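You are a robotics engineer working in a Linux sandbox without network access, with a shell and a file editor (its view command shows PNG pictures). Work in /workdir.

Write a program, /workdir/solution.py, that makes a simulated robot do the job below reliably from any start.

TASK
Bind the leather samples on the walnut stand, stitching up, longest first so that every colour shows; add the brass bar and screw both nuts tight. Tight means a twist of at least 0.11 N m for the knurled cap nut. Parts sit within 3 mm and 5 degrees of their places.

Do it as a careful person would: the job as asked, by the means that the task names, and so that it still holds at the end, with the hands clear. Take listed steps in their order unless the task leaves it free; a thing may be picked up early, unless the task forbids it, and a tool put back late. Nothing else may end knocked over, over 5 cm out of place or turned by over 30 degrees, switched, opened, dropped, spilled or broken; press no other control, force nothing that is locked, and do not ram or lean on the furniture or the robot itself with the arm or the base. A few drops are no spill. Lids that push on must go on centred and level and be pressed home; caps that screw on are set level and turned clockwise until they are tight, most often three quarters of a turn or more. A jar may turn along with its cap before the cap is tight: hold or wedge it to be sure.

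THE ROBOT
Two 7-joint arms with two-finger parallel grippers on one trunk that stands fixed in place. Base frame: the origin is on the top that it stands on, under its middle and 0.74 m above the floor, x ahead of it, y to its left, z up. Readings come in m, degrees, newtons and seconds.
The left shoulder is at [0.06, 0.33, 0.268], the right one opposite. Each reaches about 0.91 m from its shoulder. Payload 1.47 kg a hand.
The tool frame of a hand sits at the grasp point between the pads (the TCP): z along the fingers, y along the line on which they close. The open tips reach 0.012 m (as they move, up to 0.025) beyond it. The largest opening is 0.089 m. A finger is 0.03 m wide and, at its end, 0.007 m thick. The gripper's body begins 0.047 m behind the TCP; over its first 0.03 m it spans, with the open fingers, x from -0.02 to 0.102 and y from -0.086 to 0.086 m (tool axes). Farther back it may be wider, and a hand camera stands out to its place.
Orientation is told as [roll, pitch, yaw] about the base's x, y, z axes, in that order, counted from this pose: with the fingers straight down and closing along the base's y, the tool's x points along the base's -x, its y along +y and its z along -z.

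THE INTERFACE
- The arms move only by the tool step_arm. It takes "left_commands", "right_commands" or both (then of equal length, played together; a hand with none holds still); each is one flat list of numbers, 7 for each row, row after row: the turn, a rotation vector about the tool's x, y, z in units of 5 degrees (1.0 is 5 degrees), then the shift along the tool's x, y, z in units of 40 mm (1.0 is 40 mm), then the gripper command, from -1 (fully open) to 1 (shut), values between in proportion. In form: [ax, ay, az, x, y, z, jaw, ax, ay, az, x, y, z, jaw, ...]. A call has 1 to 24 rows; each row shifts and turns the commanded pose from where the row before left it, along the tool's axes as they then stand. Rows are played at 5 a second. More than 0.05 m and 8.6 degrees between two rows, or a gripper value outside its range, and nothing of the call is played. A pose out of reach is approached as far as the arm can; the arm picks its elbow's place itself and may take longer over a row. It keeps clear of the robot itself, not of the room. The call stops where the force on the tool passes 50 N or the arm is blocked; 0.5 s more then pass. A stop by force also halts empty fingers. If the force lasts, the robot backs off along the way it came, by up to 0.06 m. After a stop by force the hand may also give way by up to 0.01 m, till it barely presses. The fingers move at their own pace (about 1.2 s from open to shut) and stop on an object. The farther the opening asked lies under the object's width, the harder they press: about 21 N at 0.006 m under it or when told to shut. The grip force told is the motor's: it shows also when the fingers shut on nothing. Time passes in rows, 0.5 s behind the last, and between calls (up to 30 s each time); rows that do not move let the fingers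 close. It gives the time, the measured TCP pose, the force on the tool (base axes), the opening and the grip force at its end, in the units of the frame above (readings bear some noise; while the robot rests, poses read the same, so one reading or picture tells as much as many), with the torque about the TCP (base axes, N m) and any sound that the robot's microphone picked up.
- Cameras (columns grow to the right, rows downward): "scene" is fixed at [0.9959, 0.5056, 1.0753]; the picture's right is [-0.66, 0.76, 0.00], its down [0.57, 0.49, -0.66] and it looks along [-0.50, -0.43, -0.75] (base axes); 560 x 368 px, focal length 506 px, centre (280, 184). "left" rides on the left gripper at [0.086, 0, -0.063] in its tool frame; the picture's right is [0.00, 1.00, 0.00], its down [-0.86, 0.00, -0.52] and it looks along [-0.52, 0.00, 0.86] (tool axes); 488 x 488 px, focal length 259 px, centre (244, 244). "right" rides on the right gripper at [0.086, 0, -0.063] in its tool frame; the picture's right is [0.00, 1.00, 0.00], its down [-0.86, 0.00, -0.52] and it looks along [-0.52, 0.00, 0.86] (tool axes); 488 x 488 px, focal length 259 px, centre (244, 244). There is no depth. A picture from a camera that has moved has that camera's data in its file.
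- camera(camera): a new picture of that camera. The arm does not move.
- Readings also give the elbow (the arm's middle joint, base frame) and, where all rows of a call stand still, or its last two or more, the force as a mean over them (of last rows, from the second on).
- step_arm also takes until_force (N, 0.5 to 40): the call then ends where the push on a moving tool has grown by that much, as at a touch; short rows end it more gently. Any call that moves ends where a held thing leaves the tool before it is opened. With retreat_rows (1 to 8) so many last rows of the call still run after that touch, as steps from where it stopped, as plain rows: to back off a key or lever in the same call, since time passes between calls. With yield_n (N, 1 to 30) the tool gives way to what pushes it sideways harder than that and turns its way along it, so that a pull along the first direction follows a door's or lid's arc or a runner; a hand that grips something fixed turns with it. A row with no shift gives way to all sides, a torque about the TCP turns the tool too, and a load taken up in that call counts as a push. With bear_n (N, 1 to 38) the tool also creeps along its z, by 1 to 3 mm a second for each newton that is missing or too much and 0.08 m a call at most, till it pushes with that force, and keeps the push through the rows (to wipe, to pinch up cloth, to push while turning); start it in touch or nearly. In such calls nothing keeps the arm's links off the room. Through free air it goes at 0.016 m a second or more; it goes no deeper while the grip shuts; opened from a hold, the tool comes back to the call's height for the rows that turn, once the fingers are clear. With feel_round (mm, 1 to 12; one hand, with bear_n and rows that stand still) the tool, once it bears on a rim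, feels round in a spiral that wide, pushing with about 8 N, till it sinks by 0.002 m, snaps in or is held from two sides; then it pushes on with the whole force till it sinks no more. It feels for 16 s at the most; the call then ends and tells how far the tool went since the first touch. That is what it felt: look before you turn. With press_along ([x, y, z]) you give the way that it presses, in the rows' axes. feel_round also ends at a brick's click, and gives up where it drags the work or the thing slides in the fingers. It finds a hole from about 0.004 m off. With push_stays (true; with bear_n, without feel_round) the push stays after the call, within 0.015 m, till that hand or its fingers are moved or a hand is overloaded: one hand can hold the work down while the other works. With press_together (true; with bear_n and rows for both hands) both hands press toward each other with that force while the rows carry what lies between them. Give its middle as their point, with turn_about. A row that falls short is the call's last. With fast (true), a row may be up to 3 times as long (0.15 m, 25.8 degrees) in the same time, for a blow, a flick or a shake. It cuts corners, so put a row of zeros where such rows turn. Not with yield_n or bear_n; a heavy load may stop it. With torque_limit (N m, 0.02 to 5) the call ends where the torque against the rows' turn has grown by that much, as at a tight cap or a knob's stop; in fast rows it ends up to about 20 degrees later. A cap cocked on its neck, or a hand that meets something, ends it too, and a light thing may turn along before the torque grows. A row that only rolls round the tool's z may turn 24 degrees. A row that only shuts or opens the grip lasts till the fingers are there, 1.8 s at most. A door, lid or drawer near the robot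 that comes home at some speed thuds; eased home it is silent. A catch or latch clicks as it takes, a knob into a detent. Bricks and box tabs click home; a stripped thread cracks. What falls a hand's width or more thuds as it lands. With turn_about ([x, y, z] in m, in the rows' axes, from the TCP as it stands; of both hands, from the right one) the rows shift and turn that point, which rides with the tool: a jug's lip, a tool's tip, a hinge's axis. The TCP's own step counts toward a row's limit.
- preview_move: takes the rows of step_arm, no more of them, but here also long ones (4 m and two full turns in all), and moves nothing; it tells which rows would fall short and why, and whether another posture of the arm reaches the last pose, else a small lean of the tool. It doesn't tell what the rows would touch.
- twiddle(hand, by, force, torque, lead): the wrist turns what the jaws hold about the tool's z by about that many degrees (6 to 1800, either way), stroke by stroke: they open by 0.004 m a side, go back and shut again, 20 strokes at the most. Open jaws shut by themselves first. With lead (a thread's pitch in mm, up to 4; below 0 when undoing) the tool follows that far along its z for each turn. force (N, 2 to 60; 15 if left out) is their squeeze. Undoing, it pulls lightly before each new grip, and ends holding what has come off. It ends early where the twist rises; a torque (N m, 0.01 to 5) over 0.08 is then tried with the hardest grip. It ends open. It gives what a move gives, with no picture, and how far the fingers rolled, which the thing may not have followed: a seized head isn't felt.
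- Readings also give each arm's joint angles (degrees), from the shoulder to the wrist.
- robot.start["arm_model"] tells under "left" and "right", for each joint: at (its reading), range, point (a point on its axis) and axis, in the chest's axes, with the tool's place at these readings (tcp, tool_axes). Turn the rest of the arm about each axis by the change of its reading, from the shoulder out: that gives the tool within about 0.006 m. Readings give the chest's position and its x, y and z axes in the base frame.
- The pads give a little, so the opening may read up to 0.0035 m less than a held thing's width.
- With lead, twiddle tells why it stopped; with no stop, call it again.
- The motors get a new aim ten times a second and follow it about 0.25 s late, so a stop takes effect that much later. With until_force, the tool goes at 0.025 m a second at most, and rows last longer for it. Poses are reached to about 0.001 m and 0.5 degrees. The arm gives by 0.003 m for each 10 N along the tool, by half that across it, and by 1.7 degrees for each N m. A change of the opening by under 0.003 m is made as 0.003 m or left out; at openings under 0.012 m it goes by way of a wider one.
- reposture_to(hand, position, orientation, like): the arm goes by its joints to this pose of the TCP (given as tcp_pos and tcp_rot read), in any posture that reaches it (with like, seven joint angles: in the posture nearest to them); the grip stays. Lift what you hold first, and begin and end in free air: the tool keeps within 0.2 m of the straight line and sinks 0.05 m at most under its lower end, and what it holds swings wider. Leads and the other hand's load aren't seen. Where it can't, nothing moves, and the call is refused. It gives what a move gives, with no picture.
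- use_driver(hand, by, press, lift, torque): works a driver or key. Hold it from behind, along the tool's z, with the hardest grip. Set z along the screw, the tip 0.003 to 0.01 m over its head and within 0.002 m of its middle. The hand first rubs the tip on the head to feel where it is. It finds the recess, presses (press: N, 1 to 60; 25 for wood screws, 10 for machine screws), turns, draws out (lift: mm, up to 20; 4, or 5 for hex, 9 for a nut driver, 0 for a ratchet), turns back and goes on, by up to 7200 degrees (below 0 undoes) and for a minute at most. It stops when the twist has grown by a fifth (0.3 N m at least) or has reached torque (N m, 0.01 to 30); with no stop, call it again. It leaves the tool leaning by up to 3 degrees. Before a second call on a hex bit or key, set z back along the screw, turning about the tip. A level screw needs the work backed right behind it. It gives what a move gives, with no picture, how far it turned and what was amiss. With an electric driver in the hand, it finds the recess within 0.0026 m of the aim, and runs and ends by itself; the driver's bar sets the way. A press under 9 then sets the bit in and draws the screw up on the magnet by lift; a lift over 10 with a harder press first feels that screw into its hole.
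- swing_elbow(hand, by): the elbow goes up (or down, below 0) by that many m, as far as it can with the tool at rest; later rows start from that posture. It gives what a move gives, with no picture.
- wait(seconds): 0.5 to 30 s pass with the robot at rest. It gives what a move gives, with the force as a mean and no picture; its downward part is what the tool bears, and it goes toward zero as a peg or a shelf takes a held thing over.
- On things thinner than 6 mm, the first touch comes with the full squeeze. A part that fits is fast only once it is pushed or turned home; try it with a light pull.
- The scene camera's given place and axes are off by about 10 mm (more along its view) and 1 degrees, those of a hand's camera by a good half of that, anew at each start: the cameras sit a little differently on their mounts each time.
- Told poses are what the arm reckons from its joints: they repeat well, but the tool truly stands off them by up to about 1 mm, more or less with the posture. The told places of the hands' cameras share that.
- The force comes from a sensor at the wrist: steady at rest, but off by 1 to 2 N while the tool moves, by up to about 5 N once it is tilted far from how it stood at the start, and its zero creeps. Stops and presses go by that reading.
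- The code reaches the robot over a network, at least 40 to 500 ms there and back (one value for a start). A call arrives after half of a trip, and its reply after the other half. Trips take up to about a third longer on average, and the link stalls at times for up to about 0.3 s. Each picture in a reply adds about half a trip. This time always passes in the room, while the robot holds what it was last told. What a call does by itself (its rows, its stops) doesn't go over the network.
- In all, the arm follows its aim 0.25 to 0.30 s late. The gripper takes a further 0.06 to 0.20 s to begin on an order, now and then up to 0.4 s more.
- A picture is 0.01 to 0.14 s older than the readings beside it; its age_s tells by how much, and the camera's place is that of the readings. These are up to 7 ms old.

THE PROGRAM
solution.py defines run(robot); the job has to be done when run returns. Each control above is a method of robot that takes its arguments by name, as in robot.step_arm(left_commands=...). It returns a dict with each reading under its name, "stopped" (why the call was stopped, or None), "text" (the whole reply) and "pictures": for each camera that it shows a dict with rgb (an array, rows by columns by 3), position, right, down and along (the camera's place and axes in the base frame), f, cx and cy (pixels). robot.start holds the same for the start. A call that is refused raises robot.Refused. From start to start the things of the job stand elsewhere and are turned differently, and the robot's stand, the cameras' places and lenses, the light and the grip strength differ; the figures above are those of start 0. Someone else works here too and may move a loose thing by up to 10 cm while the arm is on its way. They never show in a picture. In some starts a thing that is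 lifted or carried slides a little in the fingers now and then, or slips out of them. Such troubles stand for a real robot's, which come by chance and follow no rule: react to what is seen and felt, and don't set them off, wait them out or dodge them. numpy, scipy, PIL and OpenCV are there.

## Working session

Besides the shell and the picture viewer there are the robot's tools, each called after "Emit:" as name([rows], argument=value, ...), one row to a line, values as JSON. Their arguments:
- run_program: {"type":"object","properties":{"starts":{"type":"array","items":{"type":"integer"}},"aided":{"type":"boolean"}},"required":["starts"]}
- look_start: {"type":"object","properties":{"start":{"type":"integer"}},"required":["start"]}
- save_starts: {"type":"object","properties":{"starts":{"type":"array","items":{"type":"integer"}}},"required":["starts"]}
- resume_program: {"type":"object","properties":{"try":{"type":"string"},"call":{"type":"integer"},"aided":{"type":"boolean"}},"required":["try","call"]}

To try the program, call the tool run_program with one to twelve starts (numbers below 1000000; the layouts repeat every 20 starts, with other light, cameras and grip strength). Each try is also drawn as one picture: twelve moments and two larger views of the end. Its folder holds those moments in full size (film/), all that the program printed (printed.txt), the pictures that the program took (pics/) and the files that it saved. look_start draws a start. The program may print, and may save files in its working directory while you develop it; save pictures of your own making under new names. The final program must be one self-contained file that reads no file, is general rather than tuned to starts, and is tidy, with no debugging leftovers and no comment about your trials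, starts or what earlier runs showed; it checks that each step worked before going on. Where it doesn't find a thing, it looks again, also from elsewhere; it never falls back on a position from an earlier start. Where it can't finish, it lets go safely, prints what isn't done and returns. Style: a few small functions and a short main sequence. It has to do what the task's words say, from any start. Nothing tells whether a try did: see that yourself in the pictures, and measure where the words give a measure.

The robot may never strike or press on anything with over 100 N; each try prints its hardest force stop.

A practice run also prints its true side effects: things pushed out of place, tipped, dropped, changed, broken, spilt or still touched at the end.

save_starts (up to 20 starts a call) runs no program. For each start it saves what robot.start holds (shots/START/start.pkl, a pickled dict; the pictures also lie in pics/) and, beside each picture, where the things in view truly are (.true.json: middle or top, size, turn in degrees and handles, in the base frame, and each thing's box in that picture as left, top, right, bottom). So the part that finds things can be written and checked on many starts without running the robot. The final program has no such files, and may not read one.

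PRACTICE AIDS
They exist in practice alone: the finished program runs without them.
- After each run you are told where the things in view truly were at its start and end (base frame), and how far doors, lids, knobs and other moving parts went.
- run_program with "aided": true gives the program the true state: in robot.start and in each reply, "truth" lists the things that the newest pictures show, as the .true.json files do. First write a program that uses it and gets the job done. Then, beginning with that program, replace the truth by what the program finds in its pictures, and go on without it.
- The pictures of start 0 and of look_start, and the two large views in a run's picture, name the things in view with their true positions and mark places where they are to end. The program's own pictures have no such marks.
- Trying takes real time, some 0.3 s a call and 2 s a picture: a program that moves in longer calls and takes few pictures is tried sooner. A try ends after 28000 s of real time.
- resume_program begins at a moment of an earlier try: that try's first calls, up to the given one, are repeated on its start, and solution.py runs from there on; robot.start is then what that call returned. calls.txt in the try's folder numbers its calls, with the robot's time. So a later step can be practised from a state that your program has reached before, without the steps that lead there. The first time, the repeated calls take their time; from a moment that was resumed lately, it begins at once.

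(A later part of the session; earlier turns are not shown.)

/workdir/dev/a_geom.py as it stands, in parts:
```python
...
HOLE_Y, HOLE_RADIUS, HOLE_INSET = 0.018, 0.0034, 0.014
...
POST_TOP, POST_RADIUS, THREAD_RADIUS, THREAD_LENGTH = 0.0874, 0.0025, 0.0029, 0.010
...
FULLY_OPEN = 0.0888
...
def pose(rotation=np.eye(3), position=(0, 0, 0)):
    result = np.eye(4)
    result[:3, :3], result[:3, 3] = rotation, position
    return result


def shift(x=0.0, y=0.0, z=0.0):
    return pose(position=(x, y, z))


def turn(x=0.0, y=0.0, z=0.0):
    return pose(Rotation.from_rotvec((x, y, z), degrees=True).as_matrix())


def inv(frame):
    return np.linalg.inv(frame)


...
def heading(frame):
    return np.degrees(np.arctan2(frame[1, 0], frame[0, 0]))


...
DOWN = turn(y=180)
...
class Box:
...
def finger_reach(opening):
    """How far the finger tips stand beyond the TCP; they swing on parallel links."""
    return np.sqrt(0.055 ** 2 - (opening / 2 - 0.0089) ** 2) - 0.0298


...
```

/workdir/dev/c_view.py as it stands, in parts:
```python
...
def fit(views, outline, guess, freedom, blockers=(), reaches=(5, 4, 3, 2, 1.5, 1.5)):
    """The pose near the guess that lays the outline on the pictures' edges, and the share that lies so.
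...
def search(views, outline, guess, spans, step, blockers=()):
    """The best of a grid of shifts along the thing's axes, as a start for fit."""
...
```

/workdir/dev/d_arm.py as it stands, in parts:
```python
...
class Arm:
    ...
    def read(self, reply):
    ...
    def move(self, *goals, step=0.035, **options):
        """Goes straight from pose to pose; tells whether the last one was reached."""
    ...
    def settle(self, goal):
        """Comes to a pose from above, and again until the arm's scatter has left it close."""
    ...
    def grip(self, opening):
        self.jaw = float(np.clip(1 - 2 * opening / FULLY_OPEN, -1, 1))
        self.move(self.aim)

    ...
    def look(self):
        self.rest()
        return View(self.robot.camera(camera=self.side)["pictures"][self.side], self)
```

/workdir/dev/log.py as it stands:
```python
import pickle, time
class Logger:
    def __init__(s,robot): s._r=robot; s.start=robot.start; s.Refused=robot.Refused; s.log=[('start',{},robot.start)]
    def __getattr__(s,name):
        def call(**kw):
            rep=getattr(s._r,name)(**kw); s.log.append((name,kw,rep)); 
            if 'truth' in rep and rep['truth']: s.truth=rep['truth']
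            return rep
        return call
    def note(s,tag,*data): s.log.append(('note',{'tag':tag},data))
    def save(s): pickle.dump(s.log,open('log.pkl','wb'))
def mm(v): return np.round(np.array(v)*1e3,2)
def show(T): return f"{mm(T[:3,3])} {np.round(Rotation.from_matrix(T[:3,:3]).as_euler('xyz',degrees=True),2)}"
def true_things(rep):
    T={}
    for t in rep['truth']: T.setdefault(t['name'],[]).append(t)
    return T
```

Emit:
run_program(starts=[2,13], aided=true)

```text
start 2: the program ran to its end; ended at 301 s after 248 calls; force stops 0; side effects: none; picture: runs/008_start2/film.png
truly, at the start (base frame, m): walnut sample stand middle [0.27, 0.052, 0.044], turned 97.0 degrees; black leather sample middle [0.23, 0.246, 0.019], turned 90.0 degrees; red leather sample middle [0.22, -0.06, 0.019], turned 90.0 degrees; blue leather sample middle [0.215, -0.224, 0.019], turned 90.0 degrees; brown leather sample middle [0.214, 0.164, 0.019], turned 90.0 degrees; green leather sample middle [0.204, -0.142, 0.019], turned 90.0 degrees; orange leather sample middle [0.368, -0.142, 0.019], turned 90.0 degrees; grey leather sample middle [0.377, 0.164, 0.019], turned 90.0 degrees; yellow leather sample middle [0.377, -0.224, 0.019], turned 90.0 degrees; pink leather sample middle [0.382, -0.06, 0.019], turned 90.0 degrees; cream leather sample middle [0.391, 0.246, 0.019], turned 90.0 degrees; brass binding bar middle [0.212, 0.352, 0.012], turned -141.0 degrees; knurled cap nut middle [0.488, 0.169, 0.007], turned 18.0 degrees; knurled cap nut middle [0.415, 0.066, 0.007], turned 80.0 degrees; short divider middle [0.391, -0.328, 0.025], turned -180.0 degrees; short divider middle [0.391, -0.37, 0.025], turned -180.0 degrees
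truly, at the end (base frame, m): walnut sample stand middle [0.27, 0.052, 0.044], turned 97.0 degrees; black leather sample middle [0.267, 0.052, 0.021], turned 97.0 degrees; red leather sample middle [0.26, 0.052, 0.026], turned 97.0 degrees; blue leather sample middle [0.255, 0.05, 0.031], turned 97.0 degrees; brown leather sample middle [0.25, 0.05, 0.036], turned 97.0 degrees; green leather sample middle [0.245, 0.049, 0.041], turned 97.0 degrees; orange leather sample middle [0.239, 0.048, 0.046], turned 97.0 degrees; grey leather sample middle [0.234, 0.048, 0.051], turned 97.0 degrees; yellow leather sample middle [0.228, 0.047, 0.056], turned 97.0 degrees; pink leather sample middle [0.224, 0.047, 0.061], turned 97.0 degrees; cream leather sample middle [0.218, 0.046, 0.066], turned 97.0 degrees; brass binding bar middle [0.212, 0.352, 0.012], turned -141.0 degrees; knurled cap nut middle [0.488, 0.169, 0.007], turned 18.0 degrees; knurled cap nut middle [0.415, 0.066, 0.007], turned 80.0 degrees; short divider middle [0.391, -0.328, 0.025], turned -180.0 degrees; sample board middle [0.294, -0.142, 0.008], turned 90.0 degrees
0.13 -0.19  0.42] 0.89
 lift 0.054 None
 held [-29.23   0.25 -16.01] [-0.1  -0.1   0.12] -> [-29.69  -0.23 -15.44] [0.01 0.1  0.29] 0.94
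 stand [205.55  43.56   1.05] [0.   0.   7.25] 0.77
 down True [-3.200e-01 -4.000e-02  8.687e+01] [0.11 0.2  0.04]
 seat [ 0.35  0.28 54.82] [0.11 0.1  0.04] 0.05329999999999999 [-0.1  0.6  0.6] True
 lies [-0.12  0.32 53.83] [-0.06 -0.06 -0.01] 0.79
yellow leather sample [ 354.29 -225.3    21.32] [-0.07 -0.09  0.27] 0.95
 lift 0.054 None
 held [-22.91   0.22 -15.48] [-0.1   0.    0.17] -> [-23.11  -0.24 -15.51] [0.11 0.04 0.31] 0.95
 stand [205.43  43.41   0.75] [0.   0.   7.24] 0.82
 down True [ 0.11 -0.52 86.55] [0.11 0.04 0.17]
 seat [-0.29 -0.46 60.25] [0.11 0.04 0.17] 0.0583 [-0.4  0.   0.1] True
 lies [-0.61 -0.22 58.65] [-0.06  0.03  0.34] 0.76
pink leather sample [364.81 -61.29  21.26] [0.31 0.41 0.46] 0.95
 lift 0.054 None
 held [-18.09   0.94 -16.04] [ 0.1  -0.    0.46] -> [-18.4   -0.24 -15.41] [ 0.29 -0.7   0.14] 0.86
 stand [206.02  43.53   0.9 ] [0.  0.  7.3] 0.79
 down True [ 2.000e-02 -1.800e-01  8.582e+01] [-0.01 -0.3  -0.26]
 seat [ 0.11 -0.32 64.62] [-0.11 -0.3  -0.26] 0.06330000000000001 [-0.3  0.2  0. ] True
 lies [-0.   -0.11 63.65] [ 0.1   0.06 -0.15] 0.8
cream leather sample [379.65 246.21  21.76] [ 0.24 -0.02  0.48] 0.96
 lift 0.054 None
 held [-11.48  -0.12 -15.  ] [-0.   -0.3   0.18] -> [-12.42  -0.12 -14.91] [ 0.12 -1.81 -0.03] 0.75
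 stand [206.01  43.42   0.9 ] [0.   0.   7.35] 0.85
 down True [-0.35 -0.58 86.68] [ 0.02  0.39 -0.07]
 seat [ 0.3  -0.23 70.98] [ 0.12  0.39 -0.07] 0.0683 [0.3 0.  0.2] True
 lies [-0.42  0.35 68.33] [ 0.11  0.03 -0.11] 0.77
brass binding bar [213.15 352.4   15.33] [  0.08   0.28 -50.5 ] 0.9
 lift 0.0447 stopped in row 2 (left hand): the arm was blocked (upper arm on something outside); the commanded pose is now the measured one
 held [ -16.81    0.19 -102.26] [ 0.04 -2.1  -1.2 ] -> [ -17.77   -0.27 -102.82] [-0.1  -1.27 -0.88] 0.35
 stand [205.66  43.88   1.23] [0.   0.   7.39] 0.79
 down True [-0.14  0.7  87.71] [-0.32  0.13  0.03]
 seat [-0.51  0.24 74.81] [-0.32  0.13  0.03] 0.0763 [-0.1  0.   0.2] False
 lies [-1.640e+00  5.000e-02  7.201e+01] [-0.01 -0.02 -0.41] 0.65
STAND [[0.9916304464551378, -0.12910870483117687, 8.475152993286288e-15, 0.2050385206457546], [0.12910870483117695, 0.9916304464551382, -2.6377171429312512e-15, 0.04388549650418952], [-8.06366750247324e-15, 3.709856654276552e-15, 0.9999999999999981, 0.0010867478243199444], [0.0, 0.0, 0.0, 1.0]]

start 13: the program ran to its end; ended at 360 s after 268 calls; force stops 0; side effects: none; picture: runs/008_start13/film.png
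truly, at the start (base frame, m): walnut sample stand middle [0.32, 0.062, 0.044], turned 86.0 degrees; black leather sample middle [0.228, 0.245, 0.019], turned 90.0 degrees; red leather sample middle [0.186, -0.054, 0.019], turned 88.0 degrees; blue leather sample middle [0.175, -0.218, 0.019], turned 88.0 degrees; brown leather sample middle [0.211, 0.163, 0.019], turned 90.0 degrees; green leather sample middle [0.166, -0.136, 0.019], turned 88.0 degrees; orange leather sample middle [0.331, -0.141, 0.019], turned 88.0 degrees; grey leather sample middle [0.375, 0.163, 0.019], turned 90.0 degrees; yellow leather sample middle [0.337, -0.224, 0.019], turned 88.0 degrees; pink leather sample middle [0.347, -0.06, 0.019], turned 88.0 degrees; cream leather sample middle [0.388, 0.245, 0.019], turned 90.0 degrees; brass binding bar middle [0.201, 0.327, 0.012], turned 90.0 degrees; knurled cap nut middle [0.334, 0.239, 0.015], turned 20.0 degrees; knurled cap nut middle [0.302, 0.374, 0.007], turned -174.0 degrees; short divider middle [0.391, -0.328, 0.025], turned -180.0 degrees; short divider middle [0.391, -0.37, 0.025], turned -180.0 degrees
truly, at the end (base frame, m): walnut sample stand middle [0.32, 0.062, 0.044], turned 86.0 degrees; black leather sample middle [0.317, 0.064, 0.021], turned 86.0 degrees; red leather sample middle [0.312, 0.063, 0.026], turned 86.0 degrees; blue leather sample middle [0.307, 0.064, 0.031], turned 86.0 degrees; brown leather sample middle [0.301, 0.064, 0.036], turned 86.0 degrees; green leather sample middle [0.296, 0.065, 0.041], turned 86.0 degrees; orange leather sample middle [0.29, 0.065, 0.046], turned 86.0 degrees; grey leather sample middle [0.284, 0.065, 0.051], turned 85.0 degrees; yellow leather sample middle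 [0.279, 0.064, 0.056], turned 85.0 degrees; pink leather sample middle [0.274, 0.065, 0.061], turned 85.0 degrees; cream leather sample middle [0.34, 0.109, 0.022], turned -92.0 degrees; brass binding bar middle [0.201, 0.327, 0.012], turned 90.0 degrees; knurled cap nut middle [0.334, 0.239, 0.015], turned 20.0 degrees; knurled cap nut middle [0.302, 0.374, 0.007], turned -174.0 degrees; short divider middle [0.391, -0.328, 0.025], turned -180.0 degrees; short divider middle [0.391, -0.37, 0.025], turned -180.0 degrees
4 -0.08 -0.21] 0.85
 lift 0.0541 None
 held [-28.21  -0.88 -15.19] [ 0.3  -0.3   0.29] -> [-28.15   0.14 -14.79] [ 0.27 -0.16 -0.21] 0.86
 stand [2.5582e+02 6.7190e+01 4.0000e-02] [ 0.    0.   -4.11] 0.75
 down True [-0.71  0.6  86.77] [-0.23  0.44  0.2 ]
 seat [-0.42  0.77 55.97] [-0.23  0.44  0.1 ] 0.05329999999999999 [-0.2  0.6  0.4] True
 lies [-7.200e-01  3.000e-02  5.362e+01] [-0.02 -0.   -0.16] 0.72
yellow leather sample [ 313.8  -222.47   20.95] [-0.26  0.19 -2.01] 0.82
 lift 0.0541 None
 held [-22.78   0.75 -15.21] [0.   0.1  0.19] -> [-2.280e+01  2.000e-02 -1.538e+01] [ 0.28 -0.15 -0.11] 0.75
 stand [ 2.5533e+02  6.7240e+01 -1.7000e-01] [ 0.   0.  -4.1] 0.86
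 down True [-0.36 -0.54 86.03] [ 0.18 -0.05 -0.11]
 seat [ 0.26 -0.77 60.53] [ 0.28 -0.05 -0.11] 0.0583 [0.1 0.6 0.9] True
 lies [ 0.26 -0.64 58.94] [0.14 0.06 0.03] 0.81
pink leather sample [329.45 -58.82  20.9 ] [ 0.27  0.11 -1.98] 0.9
 lift 0.0541 None
 held [-17.74  -0.68 -15.7 ] [ 0.1   0.   -0.08] -> [-18.22   0.08 -15.43] [ 0.21 -0.46  0.  ] 0.75
 stand [ 2.5578e+02  6.7090e+01 -1.0000e-01] [ 0.   0.  -4.1] 0.68
 down True [-0.79  0.24 87.09] [-0.19 -0.06  0.01]
 seat [-2.700e-01 -5.000e-02  6.469e+01] [-0.29 -0.06  0.01] 0.06330000000000001 [0.2 0.7 0.7] True
 lies [-0.27 -0.3  63.74] [ 0.05  0.02 -0.01] 0.78
cream leather sample [376.04 245.06  21.12] [ 0.1  -0.14 -0.09] 0.89
 lift 0.0541 None
 held [-12.06  -0.75 -16.68] [-0.1  -0.   -0.19] -> [-13.07  -0.02 -16.34] [-0.19 -0.86 -0.15] 0.33
 stand [2.5546e+02 6.7280e+01 2.1000e-01] [ 0.    0.   -3.92] 0.68
 down True [-3.000e-02  1.600e-01  8.603e+01] [ 0.01 -0.06 -0.14]
 seat [ 1.100e-01 -6.000e-02  7.071e+01] [-0.09 -0.16 -0.14] 0.0683 [-0.4  0.8  0.3] True
 lies [ 0.5  -0.98 63.75] [ 0.23  0.2  -0.77] 0.73
brass binding bar [201.4  327.41  15.03] [ 0.47 -0.52  0.06] 0.8
 lift 0.0452 None
 held [ -12.85   53.55 -117.64] [-0.3  -0.4   0.66] -> [ -15.23   51.67 -118.96] [-0.36 -0.59  0.66] 0.32
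 stand [ 2.5608e+02  6.7350e+01 -2.1000e-01] [ 0.    0.   -4.01] 0.9
 down True [ 0.19 -0.12 87.64] [-0.15 -0.19 -0.04]
 seat [ 0.22 -0.6  73.94] [-0.15 -0.19 -0.14] 0.0763 [-0.2  0.2 -0.1] False
 lies [ 1.39  1.2  77.27] [-0.06 -0.02  1.92] 0.36
STAND [[0.997271809446874, 0.07381692273833122, 1.7322182654585444e-15, 0.2558334865815422], [-0.07381692273833117, 0.9972718094468738, -1.2416941573500025e-15, 0.06737764381267332], [-1.8191504856285138e-15, 1.1104395572127708e-15, 0.9999999999999979, -0.00013568263840023988], [0.0, 0.0, 0.0, 1.0]]
```

```bash
cd /workdir && python3 - <<'E'
import pickle
from PIL import Image
import numpy as np
L=pickle.load(open('runs/008_start13/log.pkl','rb'))
cams=[i for i,(n,k,r) in enumerate(L) if n=='camera']
print(cams[-8:])
for i in range(cams[-6],len(L)):
    n,k,r=L[i]
    if n=='camera': print(i,n); continue
    if n=='wait': continue
    print(i,n,r.get('time'),r.get('left_tcp_pos'),r.get('left_gripper_width'),r.get('left_contact_force'),r.get('left_joint angles'),r.get('left_elbow'),(r.get('stopped') or '')[:70], [l for l in r['text'].split('\n') if 'sound' in l or 'heard' in l or 'short' in l])
ims=[L[i][2]['pictures']['left']['rgb'] for i in cams[-6:]]
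Image.fromarray(np.vstack([np.hstack(ims[:3]),np.hstack(ims[3:])])).save('m.png')
L=pickle.load(open('runs/008_start2/log.pkl','rb'))
cams=[i for i,(n,k,r) in enumerate(L) if n=='camera']
for i in range(cams[-4],cams[-2]):
    n,k,r=L[i]
    if n=='camera': print(i,n); continue
    if n=='wait': continue
    print(i,n,r.get('time'),r.get('left_tcp_pos'),r.get('left_tcp_rot'),r.get('left_joint angles'),r.get('left_elbow'),(r.get('stopped') or '')[:120])
E
```

```text
[206, 219, 222, 228, 239, 242, 248, 267]
222 camera
223 step_arm 304.4 [0.3879, 0.2459, 0.0376] 0.066 [0.0, 0.3, -0.4] [100.0, -16.5, -91.3, 154.1, -34.6, 30.3, -140.4] [0.1259, 0.4039, 0.5493]  []
224 step_arm 305.8 [0.3881, 0.2458, 0.0378] 0.0541 [0.2, 0.6, 0.0] [99.9, -16.5, -91.1, 154.1, -34.6, 30.2, -140.4] [0.1259, 0.4039, 0.5493]  []
225 step_arm 307.5 [0.388, 0.2458, 0.138] 0.0541 [0.2, 0.4, 0.7] [74.7, -33.8, -59.1, 149.0, -35.4, 55.6, -137.6] [0.0659, 0.477, 0.5271]  []
226 step_arm 309.1 [0.3156, 0.1019, 0.1366] 0.0452 [-0.4, 0.5, 0.4] [90.5, -24.7, -48.2, 149.4, -24.6, 50.5, -121.8] [0.1, 0.4201, 0.5489] stopped in row 5 (left hand): the held thing left the tool; the comman ['heard: thud']
228 camera
229 step_arm 312.0 [0.2679, 0.0667, 0.1105] 0.0452 [0.2, 0.1, 0.2] [95.7, -19.8, -45.5, 152.5, -19.8, 44.1, -117.4] [0.1038, 0.3911, 0.556]  []
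231 step_arm 314.4 [0.2685, 0.0666, 0.111] 0.0452 [-0.3, 0.4, 0.4] [95.7, -19.8, -45.5, 152.4, -19.7, 44.2, -117.5] [0.1038, 0.3911, 0.556]  []
233 step_arm 317.3 [0.2687, 0.0665, 0.1024] 0.0452 [0.5, 0.0, 0.1] [96.1, -18.2, -46.3, 152.9, -19.0, 42.1, -118.1] [0.1038, 0.3831, 0.5579]  []
234 step_arm 318.6 [0.2687, 0.0666, 0.0915] 0.0452 [0.5, -0.2, 0.1] [96.9, -16.0, -47.4, 153.7, -17.9, 39.4, -119.1] [0.1041, 0.372, 0.559]  []
235 step_arm 320.2 [0.2688, 0.0663, 0.0871] 0.0452 [-0.4, 0.8, 0.3] [97.2, -15.1, -47.8, 153.9, -17.3, 38.2, -119.6] [0.1041, 0.3671, 0.5599] stopped in row 5 (left hand): the force on the tool changed by as much []
236 step_arm 321.5 [0.2688, 0.0663, 0.0871] 0.066 [-0.3, 0.3, -0.1] [97.2, -15.0, -47.8, 153.9, -17.3, 38.2, -119.6] [0.1041, 0.3671, 0.5599]  []
237 step_arm 322.7 [0.2687, 0.0664, 0.1318] 0.066 [0.4, 0.6, -0.5] [94.0, -22.9, -42.9, 150.8, -19.9, 48.9, -116.9] [0.1009, 0.4059, 0.553]  []
239 camera
240 step_arm 326.6 [0.2147, 0.2726, 0.1329] 0.066 [0.2, 0.1, 0.2] [53.6, -80.3, -36.4, 176.5, -35.6, 83.5, -129.5] [-0.0821, 0.5751, 0.359]  ["left hand out of reach, approached as far as the arm can: row 8 (row 8: the arm would meet the robot's body; short by 0.023 m and 0.0 degrees)"]
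242 camera
243 step_arm 329.1 [0.2144, 0.2732, 0.1321] 0.066 [-0.3, 0.3, 0.2] [53.4, -80.3, -36.5, 176.6, -35.8, 83.6, -129.6] [-0.083, 0.5749, 0.3589]  ["left hand out of reach, approached as far as the arm can: row 1 (row 1: the arm would meet the robot's body; short by 0.008 m and 0.0 degrees)"]
244 step_arm 330.5 [0.2145, 0.2731, 0.1323] 0.0452 [0.0, 0.6, -0.2] [53.4, -80.4, -36.1, 176.7, -35.7, 83.6, -129.2] [-0.083, 0.5749, 0.3589]  []
245 step_arm 331.4 [0.2145, 0.2731, 0.1323] 0.0452 [0.1, 0.3, 0.2] [53.4, -80.4, -36.1, 176.7, -35.7, 83.6, -129.2] [-0.083, 0.5749, 0.3589]  ["left hand out of reach, approached as far as the arm can: row 1 (row 1: the arm would meet the robot's body; short by 0.019 m and 0.0 degrees)"]
246 step_arm 334.3 [0.2948, 0.01, 0.224] 0.0452 [0.0, -0.6, -0.2] [102.1, -19.2, -44.5, 131.2, -14.6, 63.7, -118.8] [0.109, 0.3819, 0.5571]  []
248 camera
249 step_arm 337.1 [0.2684, 0.0141, 0.2167] 0.0452 [-0.1, 0.0, 0.3] [101.3, -22.3, -40.9, 135.3, -15.9, 63.0, -114.8] [0.1079, 0.3959, 0.5541]  []
251 step_arm 339.4 [0.2685, 0.0141, 0.2169] 0.0452 [-0.1, 0.1, 0.4] [101.2, -22.2, -40.9, 135.3, -15.8, 63.1, -114.9] [0.1079, 0.3959, 0.5541]  []
253 step_arm 341.8 [0.2678, 0.0136, 0.217] 0.0452 [0.1, 0.0, 0.1] [101.2, -22.1, -40.7, 135.2, -15.7, 63.1, -114.8] [0.108, 0.3949, 0.5539]  []
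255 step_arm 344.1 [0.2679, 0.0135, 0.2172] 0.0452 [-0.2, 0.6, 0.4] [101.1, -22.1, -40.7, 135.2, -15.7, 63.1, -114.9] [0.108, 0.3948, 0.5551]  []
257 step_arm 346.5 [0.2689, 0.0141, 0.2172] 0.0452 [0.0, 0.1, -0.2] [101.0, -22.1, -40.7, 135.2, -15.7, 63.1, -115.0] [0.108, 0.3948, 0.5551]  []
259 step_arm 348.9 [0.2684, 0.014, 0.2167] 0.0452 [-0.4, 0.4, 0.3] [100.9, -22.0, -40.6, 135.3, -15.6, 63.0, -115.0] [0.1071, 0.395, 0.5549]  []
261 step_arm 352.1 [0.268, 0.014, 0.2061] 0.0452 [-0.1, 0.5, -0.1] [100.8, -21.3, -41.0, 136.5, -15.5, 61.1, -115.2] [0.1068, 0.3921, 0.555]  []
262 step_arm 353.0 [0.2679, 0.014, 0.2021] 0.0452 [0.2, 0.2, -0.1] [100.8, -20.9, -41.2, 137.0, -15.4, 60.4, -115.3] [0.1069, 0.39, 0.556]  []
263 step_arm 354.7 [0.2679, 0.0135, 0.1924] 0.0452 [-0.2, 0.2, -0.1] [100.9, -19.9, -41.7, 137.9, -15.1, 58.6, -115.6] [0.106, 0.3848, 0.557]  []
264 step_arm 356.1 [0.2679, 0.0134, 0.1926] 0.066 [-0.1, 0.0, 0.0] [100.9, -20.0, -41.6, 137.9, -15.2, 58.6, -115.6] [0.106, 0.3848, 0.557]  []
265 step_arm 357.2 [0.2674, 0.0142, 0.2344] 0.066 [0.1, 0.5, 0.0] [101.4, -23.5, -40.0, 133.3, -16.0, 66.3, -114.3] [0.1089, 0.4019, 0.5531]  []
267 camera
268 step_arm 359.9 [0.2678, 0.0144, 0.2846] 0.066 [0.2, -0.4, -0.3] [100.7, -24.9, -37.2, 126.3, -15.0, 74.8, -114.4] [0.1072, 0.408, 0.551]  []
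225 camera
226 step_arm 276.4 [0.2205, 0.3329, 0.136] [0.2, 0.7, -48.0] [64.7, -111.1, -51.2, 172.1, -54.0, 116.6, -170.2] [-0.0248, 0.6049, 0.1931] stopped in row 11 (left hand): the arm was blocked (upper arm on something outside); the commanded pose is now the measu
228 camera
229 step_arm 279.8 [0.2263, 0.3367, 0.1169] [0.0, 2.2, -49.3] [62.7, -110.2, -57.9, 173.0, -60.0, 115.9, -173.0] [-0.031, 0.6029, 0.193] stopped in row 4 (left hand): the arm was blocked (upper arm on something outside); the commanded pose is now the measur
230 step_arm 281.2 [0.2264, 0.3367, 0.1169] [0.0, 2.1, -49.3] [62.7, -110.2, -57.9, 173.0, -60.0, 115.9, -173.0] [-0.031, 0.6029, 0.193] 
231 step_arm 282.2 [0.2199, 0.3422, 0.1214] [0.3, 2.0, -50.4] [62.0, -113.3, -55.6, 173.4, -58.3, 118.9, -174.5] [-0.034, 0.598, 0.179] stopped in row 2 (left hand): the arm was blocked (upper arm on something outside); the commanded pose is now the measur
232 step_arm 285.2 [0.255, 0.0508, 0.2094] [-0.4, 2.4, 8.2] [129.1, -56.6, -59.8, 139.2, -44.5, 80.9, -77.7] [0.2401, 0.4801, 0.451] 
```

View /workdir/m.png

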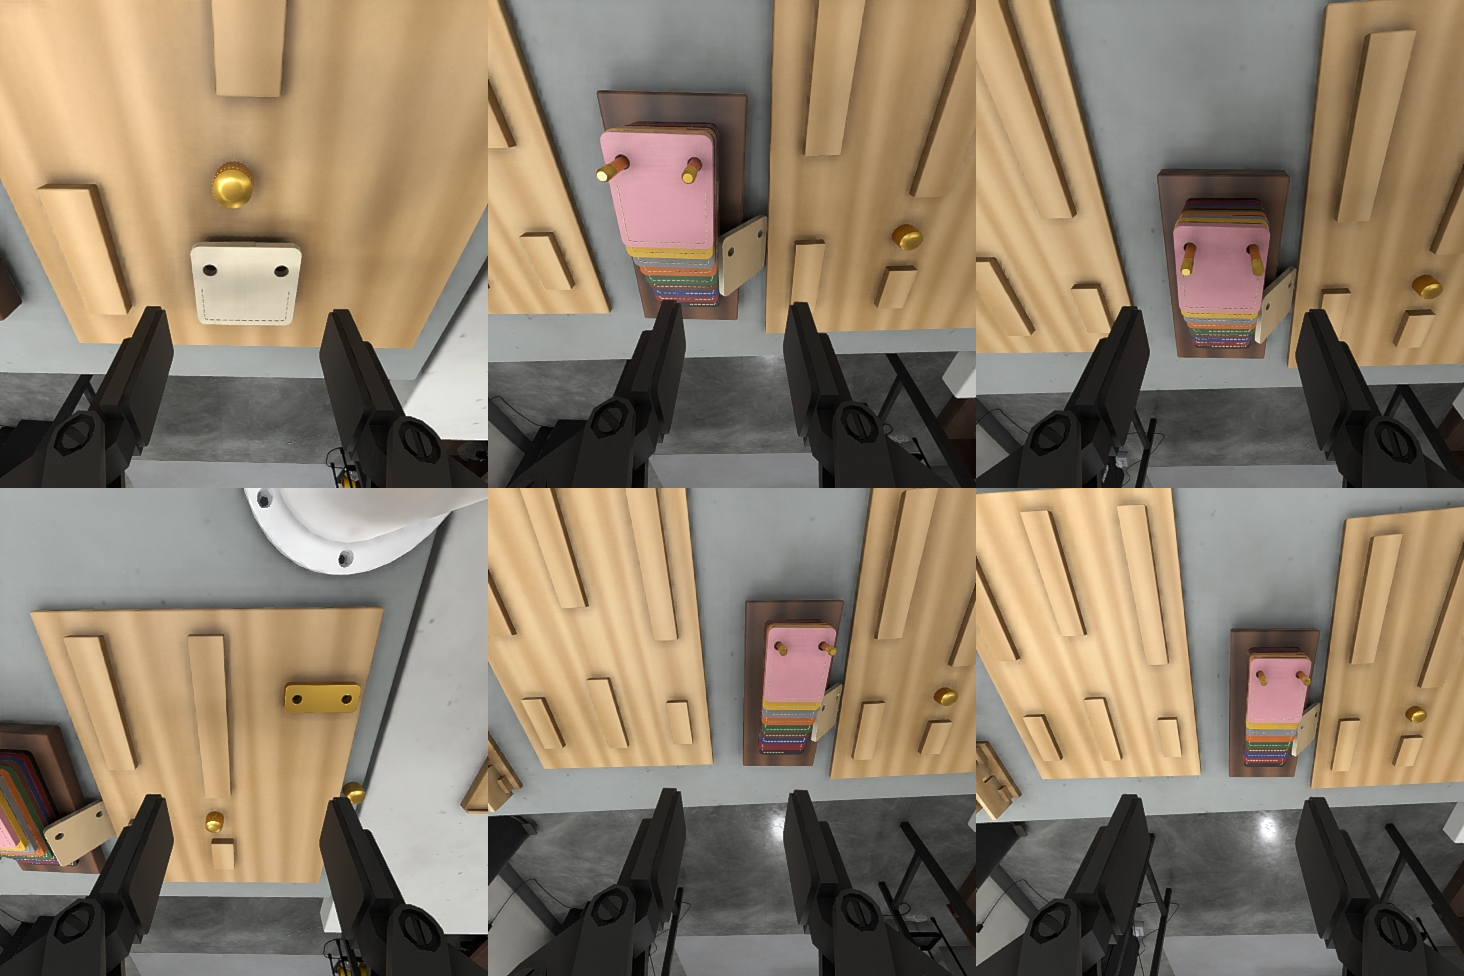

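```bash
cd /workdir && python3 - <<'E'
import pickle, numpy as np
st=pickle.load(open('shots/2/start.pkl','rb'))
m=st['arm_model']['left']
print(m if not isinstance(m,dict) else {k:(v if k!='joints' else None) for k,v in m.items()})
for j in m['joints']: print(j)
for run in ('008_start2','008_start13'):
    L=pickle.load(open(f'runs/{run}/log.pkl','rb'))
    seen=0
    for i,(n,k,r) in enumerate(L):
        if n!='step_arm': continue
        p=np.array(r['left_tcp_pos']); rad=np.hypot(p[0]-.06,p[1]-.33)
        if rad<0.26 and i<200: print(run,i,p,round(rad,3),r['left_joint angles'],r['left_elbow'])
L=pickle.load(open('runs/008_start2/log.pkl','rb'))
print([(i,n) for i,(n,k,r) in enumerate(L) if 216<i<228])
E
grep -E "MOUNT" runs/008_start2/printed.txt; sed -n 218,226p runs/008_start2/calls.txt
```

```text
{'at': [55.23, -21.36, -17.89, 122.49, -6.55, 77.88, -140.08], 'range': [[-175.0, 175.0], [-116.0, 118.0], [-175.0, 175.0], [-3.0, 181.0], [-175.0, 175.0], [-95.0, 178.0], [-175.0, 175.0]], 'point': [[0.06, 0.33, 0.0], [0.06, 0.33, 0.0], [-0.0009, 0.4177, 0.2729], [0.0389, 0.3887, 0.2911], [0.314, 0.1704, 0.2952], [0.314, 0.1704, 0.2952], [0.3725, 0.1216, 0.1984]], 'axis': [[0.0, 0.0, -1.0], [0.8215, 0.5702, 0.0], [0.2077, -0.2992, -0.9313], [0.6186, 0.7777, -0.1119], [-0.7507, 0.627, 0.2079], [0.641, 0.7675, -0.0003], [-0.0014, 0.0016, 1.0]], 'slides': [False, False, False, False, False, False, False], 'tcp': [0.3727, 0.1213, 0.0486], 'tool_axes': [[-1.0, -0.0009, -0.0014], [-0.0009, 1.0, -0.0016], [0.0014, -0.0016, -1.0]]}
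MOUNT [[0.011799363028676818, -0.8566103961187939, -0.5158288517457331, 0.093247521032484], [0.9998762220384557, 0.004738387343315458, 0.015002942627696657, -0.004224227594206476], [-0.01040747972482984, -0.5159420286685208, 0.8565602765825588, -0.07296808812149115], [0.0, 0.0, 0.0, 1.0]]
218 264.4 s wait
219 266.0 s step_arm
220 267.0 s step_arm
221 268.5 s step_arm
222 269.7 s step_arm
223 270.7 s step_arm
224 271.8 s wait
225 271.8 s camera
226 276.4 s step_armTraceback (most recent call last):
  File "<stdin>", line 5, in <module>
KeyError: 'joints'
```

```bash
cd /workdir && cat > dev/kin.py <<'E'
import pickle, numpy as np
from scipy.spatial.transform import Rotation as R
from scipy.optimize import least_squares
st=pickle.load(open('/workdir/shots/2/start.pkl','rb'))
def fk(side,q):
    m=st['arm_model'][side]; T=np.eye(4); pts=[]
    for a,p,ax,qq in zip(m['at'],m['point'],m['axis'],q):
        pts.append(T[:3,:3]@p+T[:3,3]+st['chest position'])
        r=R.from_rotvec(np.radians(qq-a)*np.array(ax)/np.linalg.norm(ax)).as_matrix(); S=np.eye(4); S[:3,:3]=r; S[:3,3]=p-r@p; T=T@S
    E=np.eye(4); E[:3,:3]=np.array(m['tool_axes']).T; E[:3,3]=m['tcp']; T=T@E; T[:3,3]+=st['chest position']
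    return T,np.array(pts)
E
python3 - <<'E'
import sys; sys.path.insert(0,'dev')
from kin import *
np.set_printoptions(precision=3,suppress=True,linewidth=150)
for run in ('008_start2','008_start13'):
    L=pickle.load(open(f'runs/{run}/log.pkl','rb'))
    for i,(n,k,r) in enumerate(L):
        if n!='step_arm': continue
        p=np.array(r['left_tcp_pos']); rad=np.hypot(p[0]-.06,p[1]-.33)
        if rad<0.25 and i<200: print(run,i,p,round(rad,3),r['left_joint angles'],r['left_elbow'])
T,p=fk('left',[0,0,0,150,0,50,0]); print(T,p)
# planar postures
for lean in (0,15,30):
  for z in (0.03,0.14,0.25):
    out=[]
    for rad in (0.10,0.13,0.16,0.19,0.22,0.26,0.3):
        d=np.array([-np.sin(np.radians(lean)),0,-np.cos(np.radians(lean))])
        f=lambda v:np.r_[fk('left',[0,v[0],0,v[1],0,v[2],0])[0][:3,3]-(0.06+rad,0.33,z),0.3*(fk('left',[0,v[0],0,v[1],0,v[2],0])[0][:3,2]-d)]
        s=least_squares(f,[-15,150,40]); out.append(f'{rad}:{s.x.round().astype(int)}')
    print(lean,z,*out)
E
```

```text
008_start2 10 [0.222 0.245 0.066] 0.183 [58.9, -63.2, -51.9, 181.1, -52.1, 62.5, -120.2] [-0.032, 0.5631, 0.4291]
008_start2 13 [0.224 0.246 0.037] 0.184 [66.6, -60.3, -68.4, 180.4, -68.4, 60.3, -112.5] [0.007, 0.5741, 0.43]
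008_start2 14 [0.224 0.246 0.037] 0.184 [66.6, -60.3, -68.3, 180.4, -68.3, 60.3, -112.5] [0.007, 0.5741, 0.43]
008_start2 15 [0.224 0.246 0.138] 0.184 [68.9, -78.3, -42.6, 172.8, -41.7, 83.8, -115.5] [-0.007, 0.6032, 0.365]
008_start2 76 [0.214 0.164 0.067] 0.227 [90.4, -48.0, -56.6, 172.6, -51.8, 52.7, -97.6] [0.105, 0.5281, 0.4861]
008_start2 79 [0.215 0.164 0.038] 0.227 [93.4, -38.3, -63.5, 173.2, -56.6, 42.1, -95.3] [0.1171, 0.4899, 0.512]
008_start2 80 [0.215 0.164 0.038] 0.227 [93.3, -38.4, -63.5, 173.2, -56.7, 42.1, -95.4] [0.1158, 0.4911, 0.512]
008_start2 81 [0.214 0.164 0.138] 0.227 [89.4, -60.4, -43.2, 167.2, -39.5, 70.3, -99.6] [0.0929, 0.566, 0.446]
008_start13 10 [0.221 0.245 0.067] 0.182 [60.2, -64.9, -53.6, 180.9, -53.5, 64.3, -119.3] [-0.029, 0.5699, 0.4211]
008_start13 13 [0.221 0.245 0.036] 0.182 [69.6, -68.4, -73.5, 180.3, -73.4, 68.3, -110.2] [0.0139, 0.598, 0.3902]
008_start13 14 [0.221 0.245 0.037] 0.182 [69.5, -68.5, -73.4, 180.4, -73.4, 68.3, -110.2] [0.014, 0.598, 0.389]
008_start13 15 [0.221 0.245 0.137] 0.182 [73.1, -82.5, -45.4, 172.6, -44.7, 87.7, -112.2] [0.013, 0.6139, 0.343]
008_start13 86 [0.211 0.162 0.067] 0.226 [76.9, -39.0, -39.4, 174.7, -35.9, 43.3, -107.9] [0.0581, 0.486, 0.521]
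008_start13 89 [0.211 0.163 0.037] 0.226 [77.9, -28.3, -42.9, 175.8, -38.3, 31.7, -107.4] [0.0729, 0.4398, 0.5439]
008_start13 90 [0.211 0.163 0.037] 0.226 [77.9, -28.3, -42.8, 175.8, -38.4, 31.7, -107.4] [0.0729, 0.4398, 0.5439]
008_start13 91 [0.211 0.163 0.137] 0.226 [78.0, -53.6, -32.1, 168.9, -28.8, 63.3, -108.7] [0.0439, 0.5409, 0.4781]
[[ 0.94  -0.    -0.342  0.338]
 [-0.    -1.     0.     0.33 ]
 [-0.342  0.    -0.94   0.045]
 [ 0.     0.     0.     1.   ]] [[0.06  0.33  0.268]
 [0.06  0.33  0.268]
 [0.06  0.33  0.561]
 [0.112 0.33  0.561]
 [0.351 0.33  0.303]
 [0.351 0.33  0.303]
 [0.389 0.33  0.186]]
0 0.03 0.1:[-119  203   98] 0.13:[-123  205   98] 0.16:[-49 191  38] 0.19:[-33 185  28] 0.22:[-23 179  24] 0.26:[-13 171  22] 0.3:[ -6 164  22]
0 0.14 0.1:[-105  184  101] 0.13:[-89 182  87] 0.16:[-74 179  75] 0.19:[-61 175  66] 0.22:[-50 171  59] 0.26:[-37 165  53] 0.3:[-27 158  49]
0 0.25 0.1:[-87 162 104] 0.13:[-78 161  97] 0.16:[-70 160  90] 0.19:[-62 157  85] 0.22:[-54 155  80] 0.26:[-44 150  74] 0.3:[-35 144  70]
15 0.03 0.1:[-51 189  56] 0.13:[-35 183  47] 0.16:[-25 178  43] 0.19:[-17 172  41] 0.22:[-11 166  40] 0.26:[ -4 158  40] 0.3:[  3 150  42]
15 0.14 0.1:[-71 176  90] 0.13:[-59 173  81] 0.16:[-49 168  75] 0.19:[-39 164  71] 0.22:[-31 159  67] 0.26:[-22 152  65] 0.3:[-14 145  64]
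15 0.25 0.1:[-68 157 105] 0.13:[-60 155 100] 0.16:[-52 152  95] 0.19:[-45 149  92] 0.22:[-38 145  89] 0.26:[-29 139  86] 0.3:[-21 132  84]
30 0.03 0.1:[-21 176  55] 0.13:[-14 171  53] 0.16:[ -8 165  53] 0.19:[ -3 159  54] 0.22:[  2 153  55] 0.26:[  8 145  57] 0.3:[ 14 137  60]
30 0.14 0.1:[-46 168  87] 0.13:[-37 163  83] 0.16:[-29 158  80] 0.19:[-22 153  79] 0.22:[-16 148  78] 0.26:[ -8 140  78] 0.3:[  0 132  78]
30 0.25 0.1:[-51 152 108] 0.13:[-43 149 105] 0.16:[-36 145 102] 0.19:[-30 140 100] 0.22:[-24 135  98] 0.26:[-16 129  97] 0.3:[ -8 121  97]
```

```bash
cd /workdir && grep STAND runs/008_start2/printed.txt; cat > dev/e3.py <<'E'
def fit_mount(arm, views, freedom, coarse):
    import copy
    own=[]
    for v in views:
        v=copy.copy(v); v.tool=np.eye(4); v.blockers=[]; own.append(v)
    g=np.eye(4)
    if coarse:
        g=search(own,finger_outline,g,(0.018,0.016,0.018),0.0012)
    g,q=fit(own,finger_outline,g,freedom)
    arm.mount=inv(g)@arm.mount
def run(robot):
    robot=Logger(robot)
    try: main(robot)
    finally: robot.save()
def calib(L,stand,bl):
    views=[]; L.jaw=-1
    for x,yaw in ((0.03,0),(0.07,0),(0.0,40*L.sense)):
        L.move(stand@shift(x,0,0.14)@turn(z=yaw)@DOWN); views.append(L.look())
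    fit_mount(L,views,(.6,.6,.6,.01,.01,.01),True)
    stand=search(views,stand_outline,stand,(.005,.005,0),.001,bl)
    for i in range(2):
        s,q=fit(views,stand_outline,stand,(2,2,3,.005,.005,.005),bl)
        axis=np.cross(s[:3,2],(0,0,1)); axis=np.degrees(views[0].tool[:3,:3].T@axis)
        L.mount=turn(*axis)@L.mount
        fit_mount(L,views,(0,0,.6,.01,.01,.01),False)
    stand,q=fit(views,stand_outline,stand,(0,0,3,.005,.005,.005),bl); print('stand',show(stand),q)
    return stand
def park(A): A.move(pose(A.aim[:3,:3],[*A.aim[:2,3],0.22]),shift(0.42,0.36*A.sense,0.26)@DOWN)
def main(robot):
    L=Arm(robot,'left'); Rr=Arm(robot,'right')
    stand=shift(0.2056,0.0435,0.0009)@turn(z=7.3)
    bl=[Box(stand,(-.014,.138-.011*k),(-.027,.027),(0,.0183+.005*(k+1))) for k in range(10)]
    sl=calib(L,stand,bl)
    L.move(shift(0.42,0.2,0.26)@DOWN,shift(0.5,0.42,0.3)@DOWN)
    sr=calib(Rr,stand,bl); A=Rr
    s=shift(0.212,0.352,0.016)@turn(z=-51); grasp=lambda s:s@shift(0,0,finger_reach(0.054)-0.0065)@DOWN
    A.jaw=1-2*0.066/FULLY_OPEN
    print(A.move(shift(z=0.07)@grasp(s),shift(z=0.03)@grasp(s)),A.joints,A.stopped)
    v=A.look(); s,q=fit([v],bar_outline,s,(2,2,3,.005,.005,.005)); print('bar',show(s),round(q,2))
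    s=shift(*s[:3,3])@turn(z=heading(s))
    A.move(grasp(s),step=0.01); A.grip(0.045); held=inv(A.tool)@s
    A.move(shift(z=0.03)@grasp(s),step=0.02); print(' lift',A.opening,A.stopped)
    hov=sr@shift(0.03,0,POST_TOP+0.018)@inv(held)
    A.move(shift(0.22,0.2,0.14)@DOWN,hov)
    v=A.look(); h,q=fit([v],bar_outline,v.tool@held,(1,3,1,.003,.002,.002)); h=inv(v.tool)@h; print(' held',show(inv(DOWN)@held),'->',show(inv(DOWN)@h),round(q,2))
    s2,q=fit([v],stand_outline,sr,(0,0,3,.005,.005,.001),bl+[Box(v.tool@h,(-.011,.011),(-.027,.027),(-.008,0))]); print(' stand',show(s2),round(q,2))
    at=lambda z:s2@shift(0,0,z)@inv(h)
    A.settle(at(POST_TOP+0.01))
    ok=A.move(at(0.0763-0.003),step=0.002,until_force=3); print(' seat',ok,show(inv(s2)@A.tool@h))
    A.grip(0.066); A.move(at(0.115)); A.look(); park(A)
    A=L
    n=shift(0.415,0.066,0); g=lambda yaw:n@shift(z=0.0025+finger_reach(0.017))@turn(z=yaw)@DOWN
    A.jaw=1-2*0.03/FULLY_OPEN
    A.move(shift(z=0.1)@g(0),shift(z=0.02)@g(0)); A.look()
    for yaw in (90,0):
        A.move(shift(z=0.02)@g(yaw)); A.move(g(yaw),step=0.01); A.grip(0.008); print('nut',A.opening,A.force)
        if yaw: A.grip(0.03); A.move(shift(z=0.02)@g(yaw))
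    held=inv(A.tool)@n
    at=lambda z,x=0:sl@shift(x,-HOLE_Y,z)@inv(held)
    A.move(shift(z=0.1)@g(0)); A.move(at(POST_TOP+0.01,0.03)); A.look()
    A.settle(at(POST_TOP+0.003)); A.look()
    ok=A.move(at(POST_TOP-0.01),step=0.002,until_force=3); print(' touch',ok,show(inv(sl)@A.tool@held),A.force); A.look()
    for i in range(4):
        r=A.read(robot.twiddle(hand='left',by=720,lead=1.0,torque=0.15)); A.aim=A.tool
        print(r['text'].split('right_tcp')[0][:700], [l for l in r['text'].split('\n')[-5:]]); print(show(inv(sl)@A.tool@held)); A.look()
        if r['stopped']: break
    A.move(shift(z=0.04)@A.aim); A.look()
E
cat dev/a_geom.py dev/b_shapes.py dev/c_view.py dev/d_arm.py dev/log.py dev/e3.py > solution.py
```

```text
STAND [[0.9916304464551378, -0.12910870483117687, 8.475152993286288e-15, 0.2050385206457546], [0.12910870483117695, 0.9916304464551382, -2.6377171429312512e-15, 0.04388549650418952], [-8.06366750247324e-15, 3.709856654276552e-15, 0.9999999999999981, 0.0010867478243199444], [0.0, 0.0, 0.0, 1.0]]
```

Emit:
resume_program(try="008_start2", call=224, aided=true)

```text
start 2: the program ran to its end; ended at 406 s after 95 calls; force stops 0; side effects: none; picture: runs/009_start2/film.png
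truly, at the start (base frame, m): walnut sample stand middle [0.27, 0.052, 0.044], turned 97.0 degrees; black leather sample middle [0.23, 0.246, 0.019], turned 90.0 degrees; red leather sample middle [0.22, -0.06, 0.019], turned 90.0 degrees; blue leather sample middle [0.215, -0.224, 0.019], turned 90.0 degrees; brown leather sample middle [0.214, 0.164, 0.019], turned 90.0 degrees; green leather sample middle [0.204, -0.142, 0.019], turned 90.0 degrees; orange leather sample middle [0.368, -0.142, 0.019], turned 90.0 degrees; grey leather sample middle [0.377, 0.164, 0.019], turned 90.0 degrees; yellow leather sample middle [0.377, -0.224, 0.019], turned 90.0 degrees; pink leather sample middle [0.382, -0.06, 0.019], turned 90.0 degrees; cream leather sample middle [0.391, 0.246, 0.019], turned 90.0 degrees; brass binding bar middle [0.212, 0.352, 0.012], turned -141.0 degrees; knurled cap nut middle [0.488, 0.169, 0.007], turned 18.0 degrees; knurled cap nut middle [0.415, 0.066, 0.007], turned 80.0 degrees; short divider middle [0.391, -0.328, 0.025], turned -180.0 degrees; short divider middle [0.391, -0.37, 0.025], turned -180.0 degrees
truly, at the end (base frame, m): walnut sample stand middle [0.27, 0.052, 0.044], turned 97.0 degrees; black leather sample middle [0.267, 0.052, 0.021], turned 97.0 degrees; red leather sample middle [0.26, 0.052, 0.026], turned 97.0 degrees; blue leather sample middle [0.255, 0.05, 0.031], turned 97.0 degrees; brown leather sample middle [0.25, 0.05, 0.036], turned 97.0 degrees; green leather sample middle [0.245, 0.049, 0.041], turned 97.0 degrees; orange leather sample middle [0.239, 0.048, 0.046], turned 97.0 degrees; grey leather sample middle [0.234, 0.048, 0.051], turned 97.0 degrees; yellow leather sample middle [0.228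, 0.047, 0.056], turned 97.0 degrees; pink leather sample middle [0.224, 0.047, 0.061], turned 97.0 degrees; cream leather sample middle [0.218, 0.046, 0.066], turned 97.0 degrees; brass binding bar middle [0.22, 0.307, 0.012], turned -122.0 degrees; knurled cap nut middle [0.488, 0.169, 0.007], turned 18.0 degrees; knurled cap nut middle [0.415, 0.066, 0.007], turned 80.0 degrees; sample board middle [0.299, 0.247, 0.008], turned 90.0 degrees; letter w type middle [0.233, 0.523, 0.02], turned 90.0 degrees
stand [205.56  43.5    0.74] [-0.    0.    7.14] 0.8772727272727273
stand [205.09  44.93   0.51] [0.   0.   6.97] 0.8470588235294118
True [94.2, 63.8, -35.6, 53.6, 33.6, 70.9, -64.3] None
bar [212.61 352.41  14.95] [  0.09   0.3  -51.18] 0.82
 lift 0.054 None
 held [ -0.12  -0.67 -15.25] [-0.1  -0.1   0.02] -> [  0.84   0.03 -15.44] [-0.23  0.02  0.09] 0.76
 stand [205.09  44.93   0.51] [0.   0.   6.97] 0.0
 seat False [ 42.74 264.63  60.45] [ -0.23  -0.08 -44.78]
nut 0.0071 [-0.1  0.2  0.2]
nut 0.0088 [-0.1  0.1  0.2]
 touch False [140.15  -9.38  37.48] [-0.    0.1  -4.34] [0.2 0.1 0.1]
time: 402.2
left_tcp_pos: [0.3545, 0.0977, 0.1867]
left_tcp_rot: [-0.1, 0.2, 2.9]
left_contact_force: [0.0, 0.3, 0.2]
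left_mean force: [0.05, 0.29, 0.13]
left_ft_torque: [-0.02, 0.0, 0.0]
left_gripper_width: 0.0
left_finger_force: 22.9
left_joint angles: [77.5, -19.3, -37.3, 139.6, -13.6, 56.8, -127.8]
left_elbow: [0.079, 0.3931, 0.5579]
 ['chest position: [-0.0001, 0.0, 0.2681]', 'chest axes: [[1.0, 0.0, 0.0], [0.0, 1.0, 0.0], [0.0, 0.0, 1.0]]', 'fingers rolled: 0.0', 'strokes: 0', 'stopped: the jaws are shut, and hold nothing']
[140.15  -9.38  37.48] [-0.    0.1  -4.34]
```

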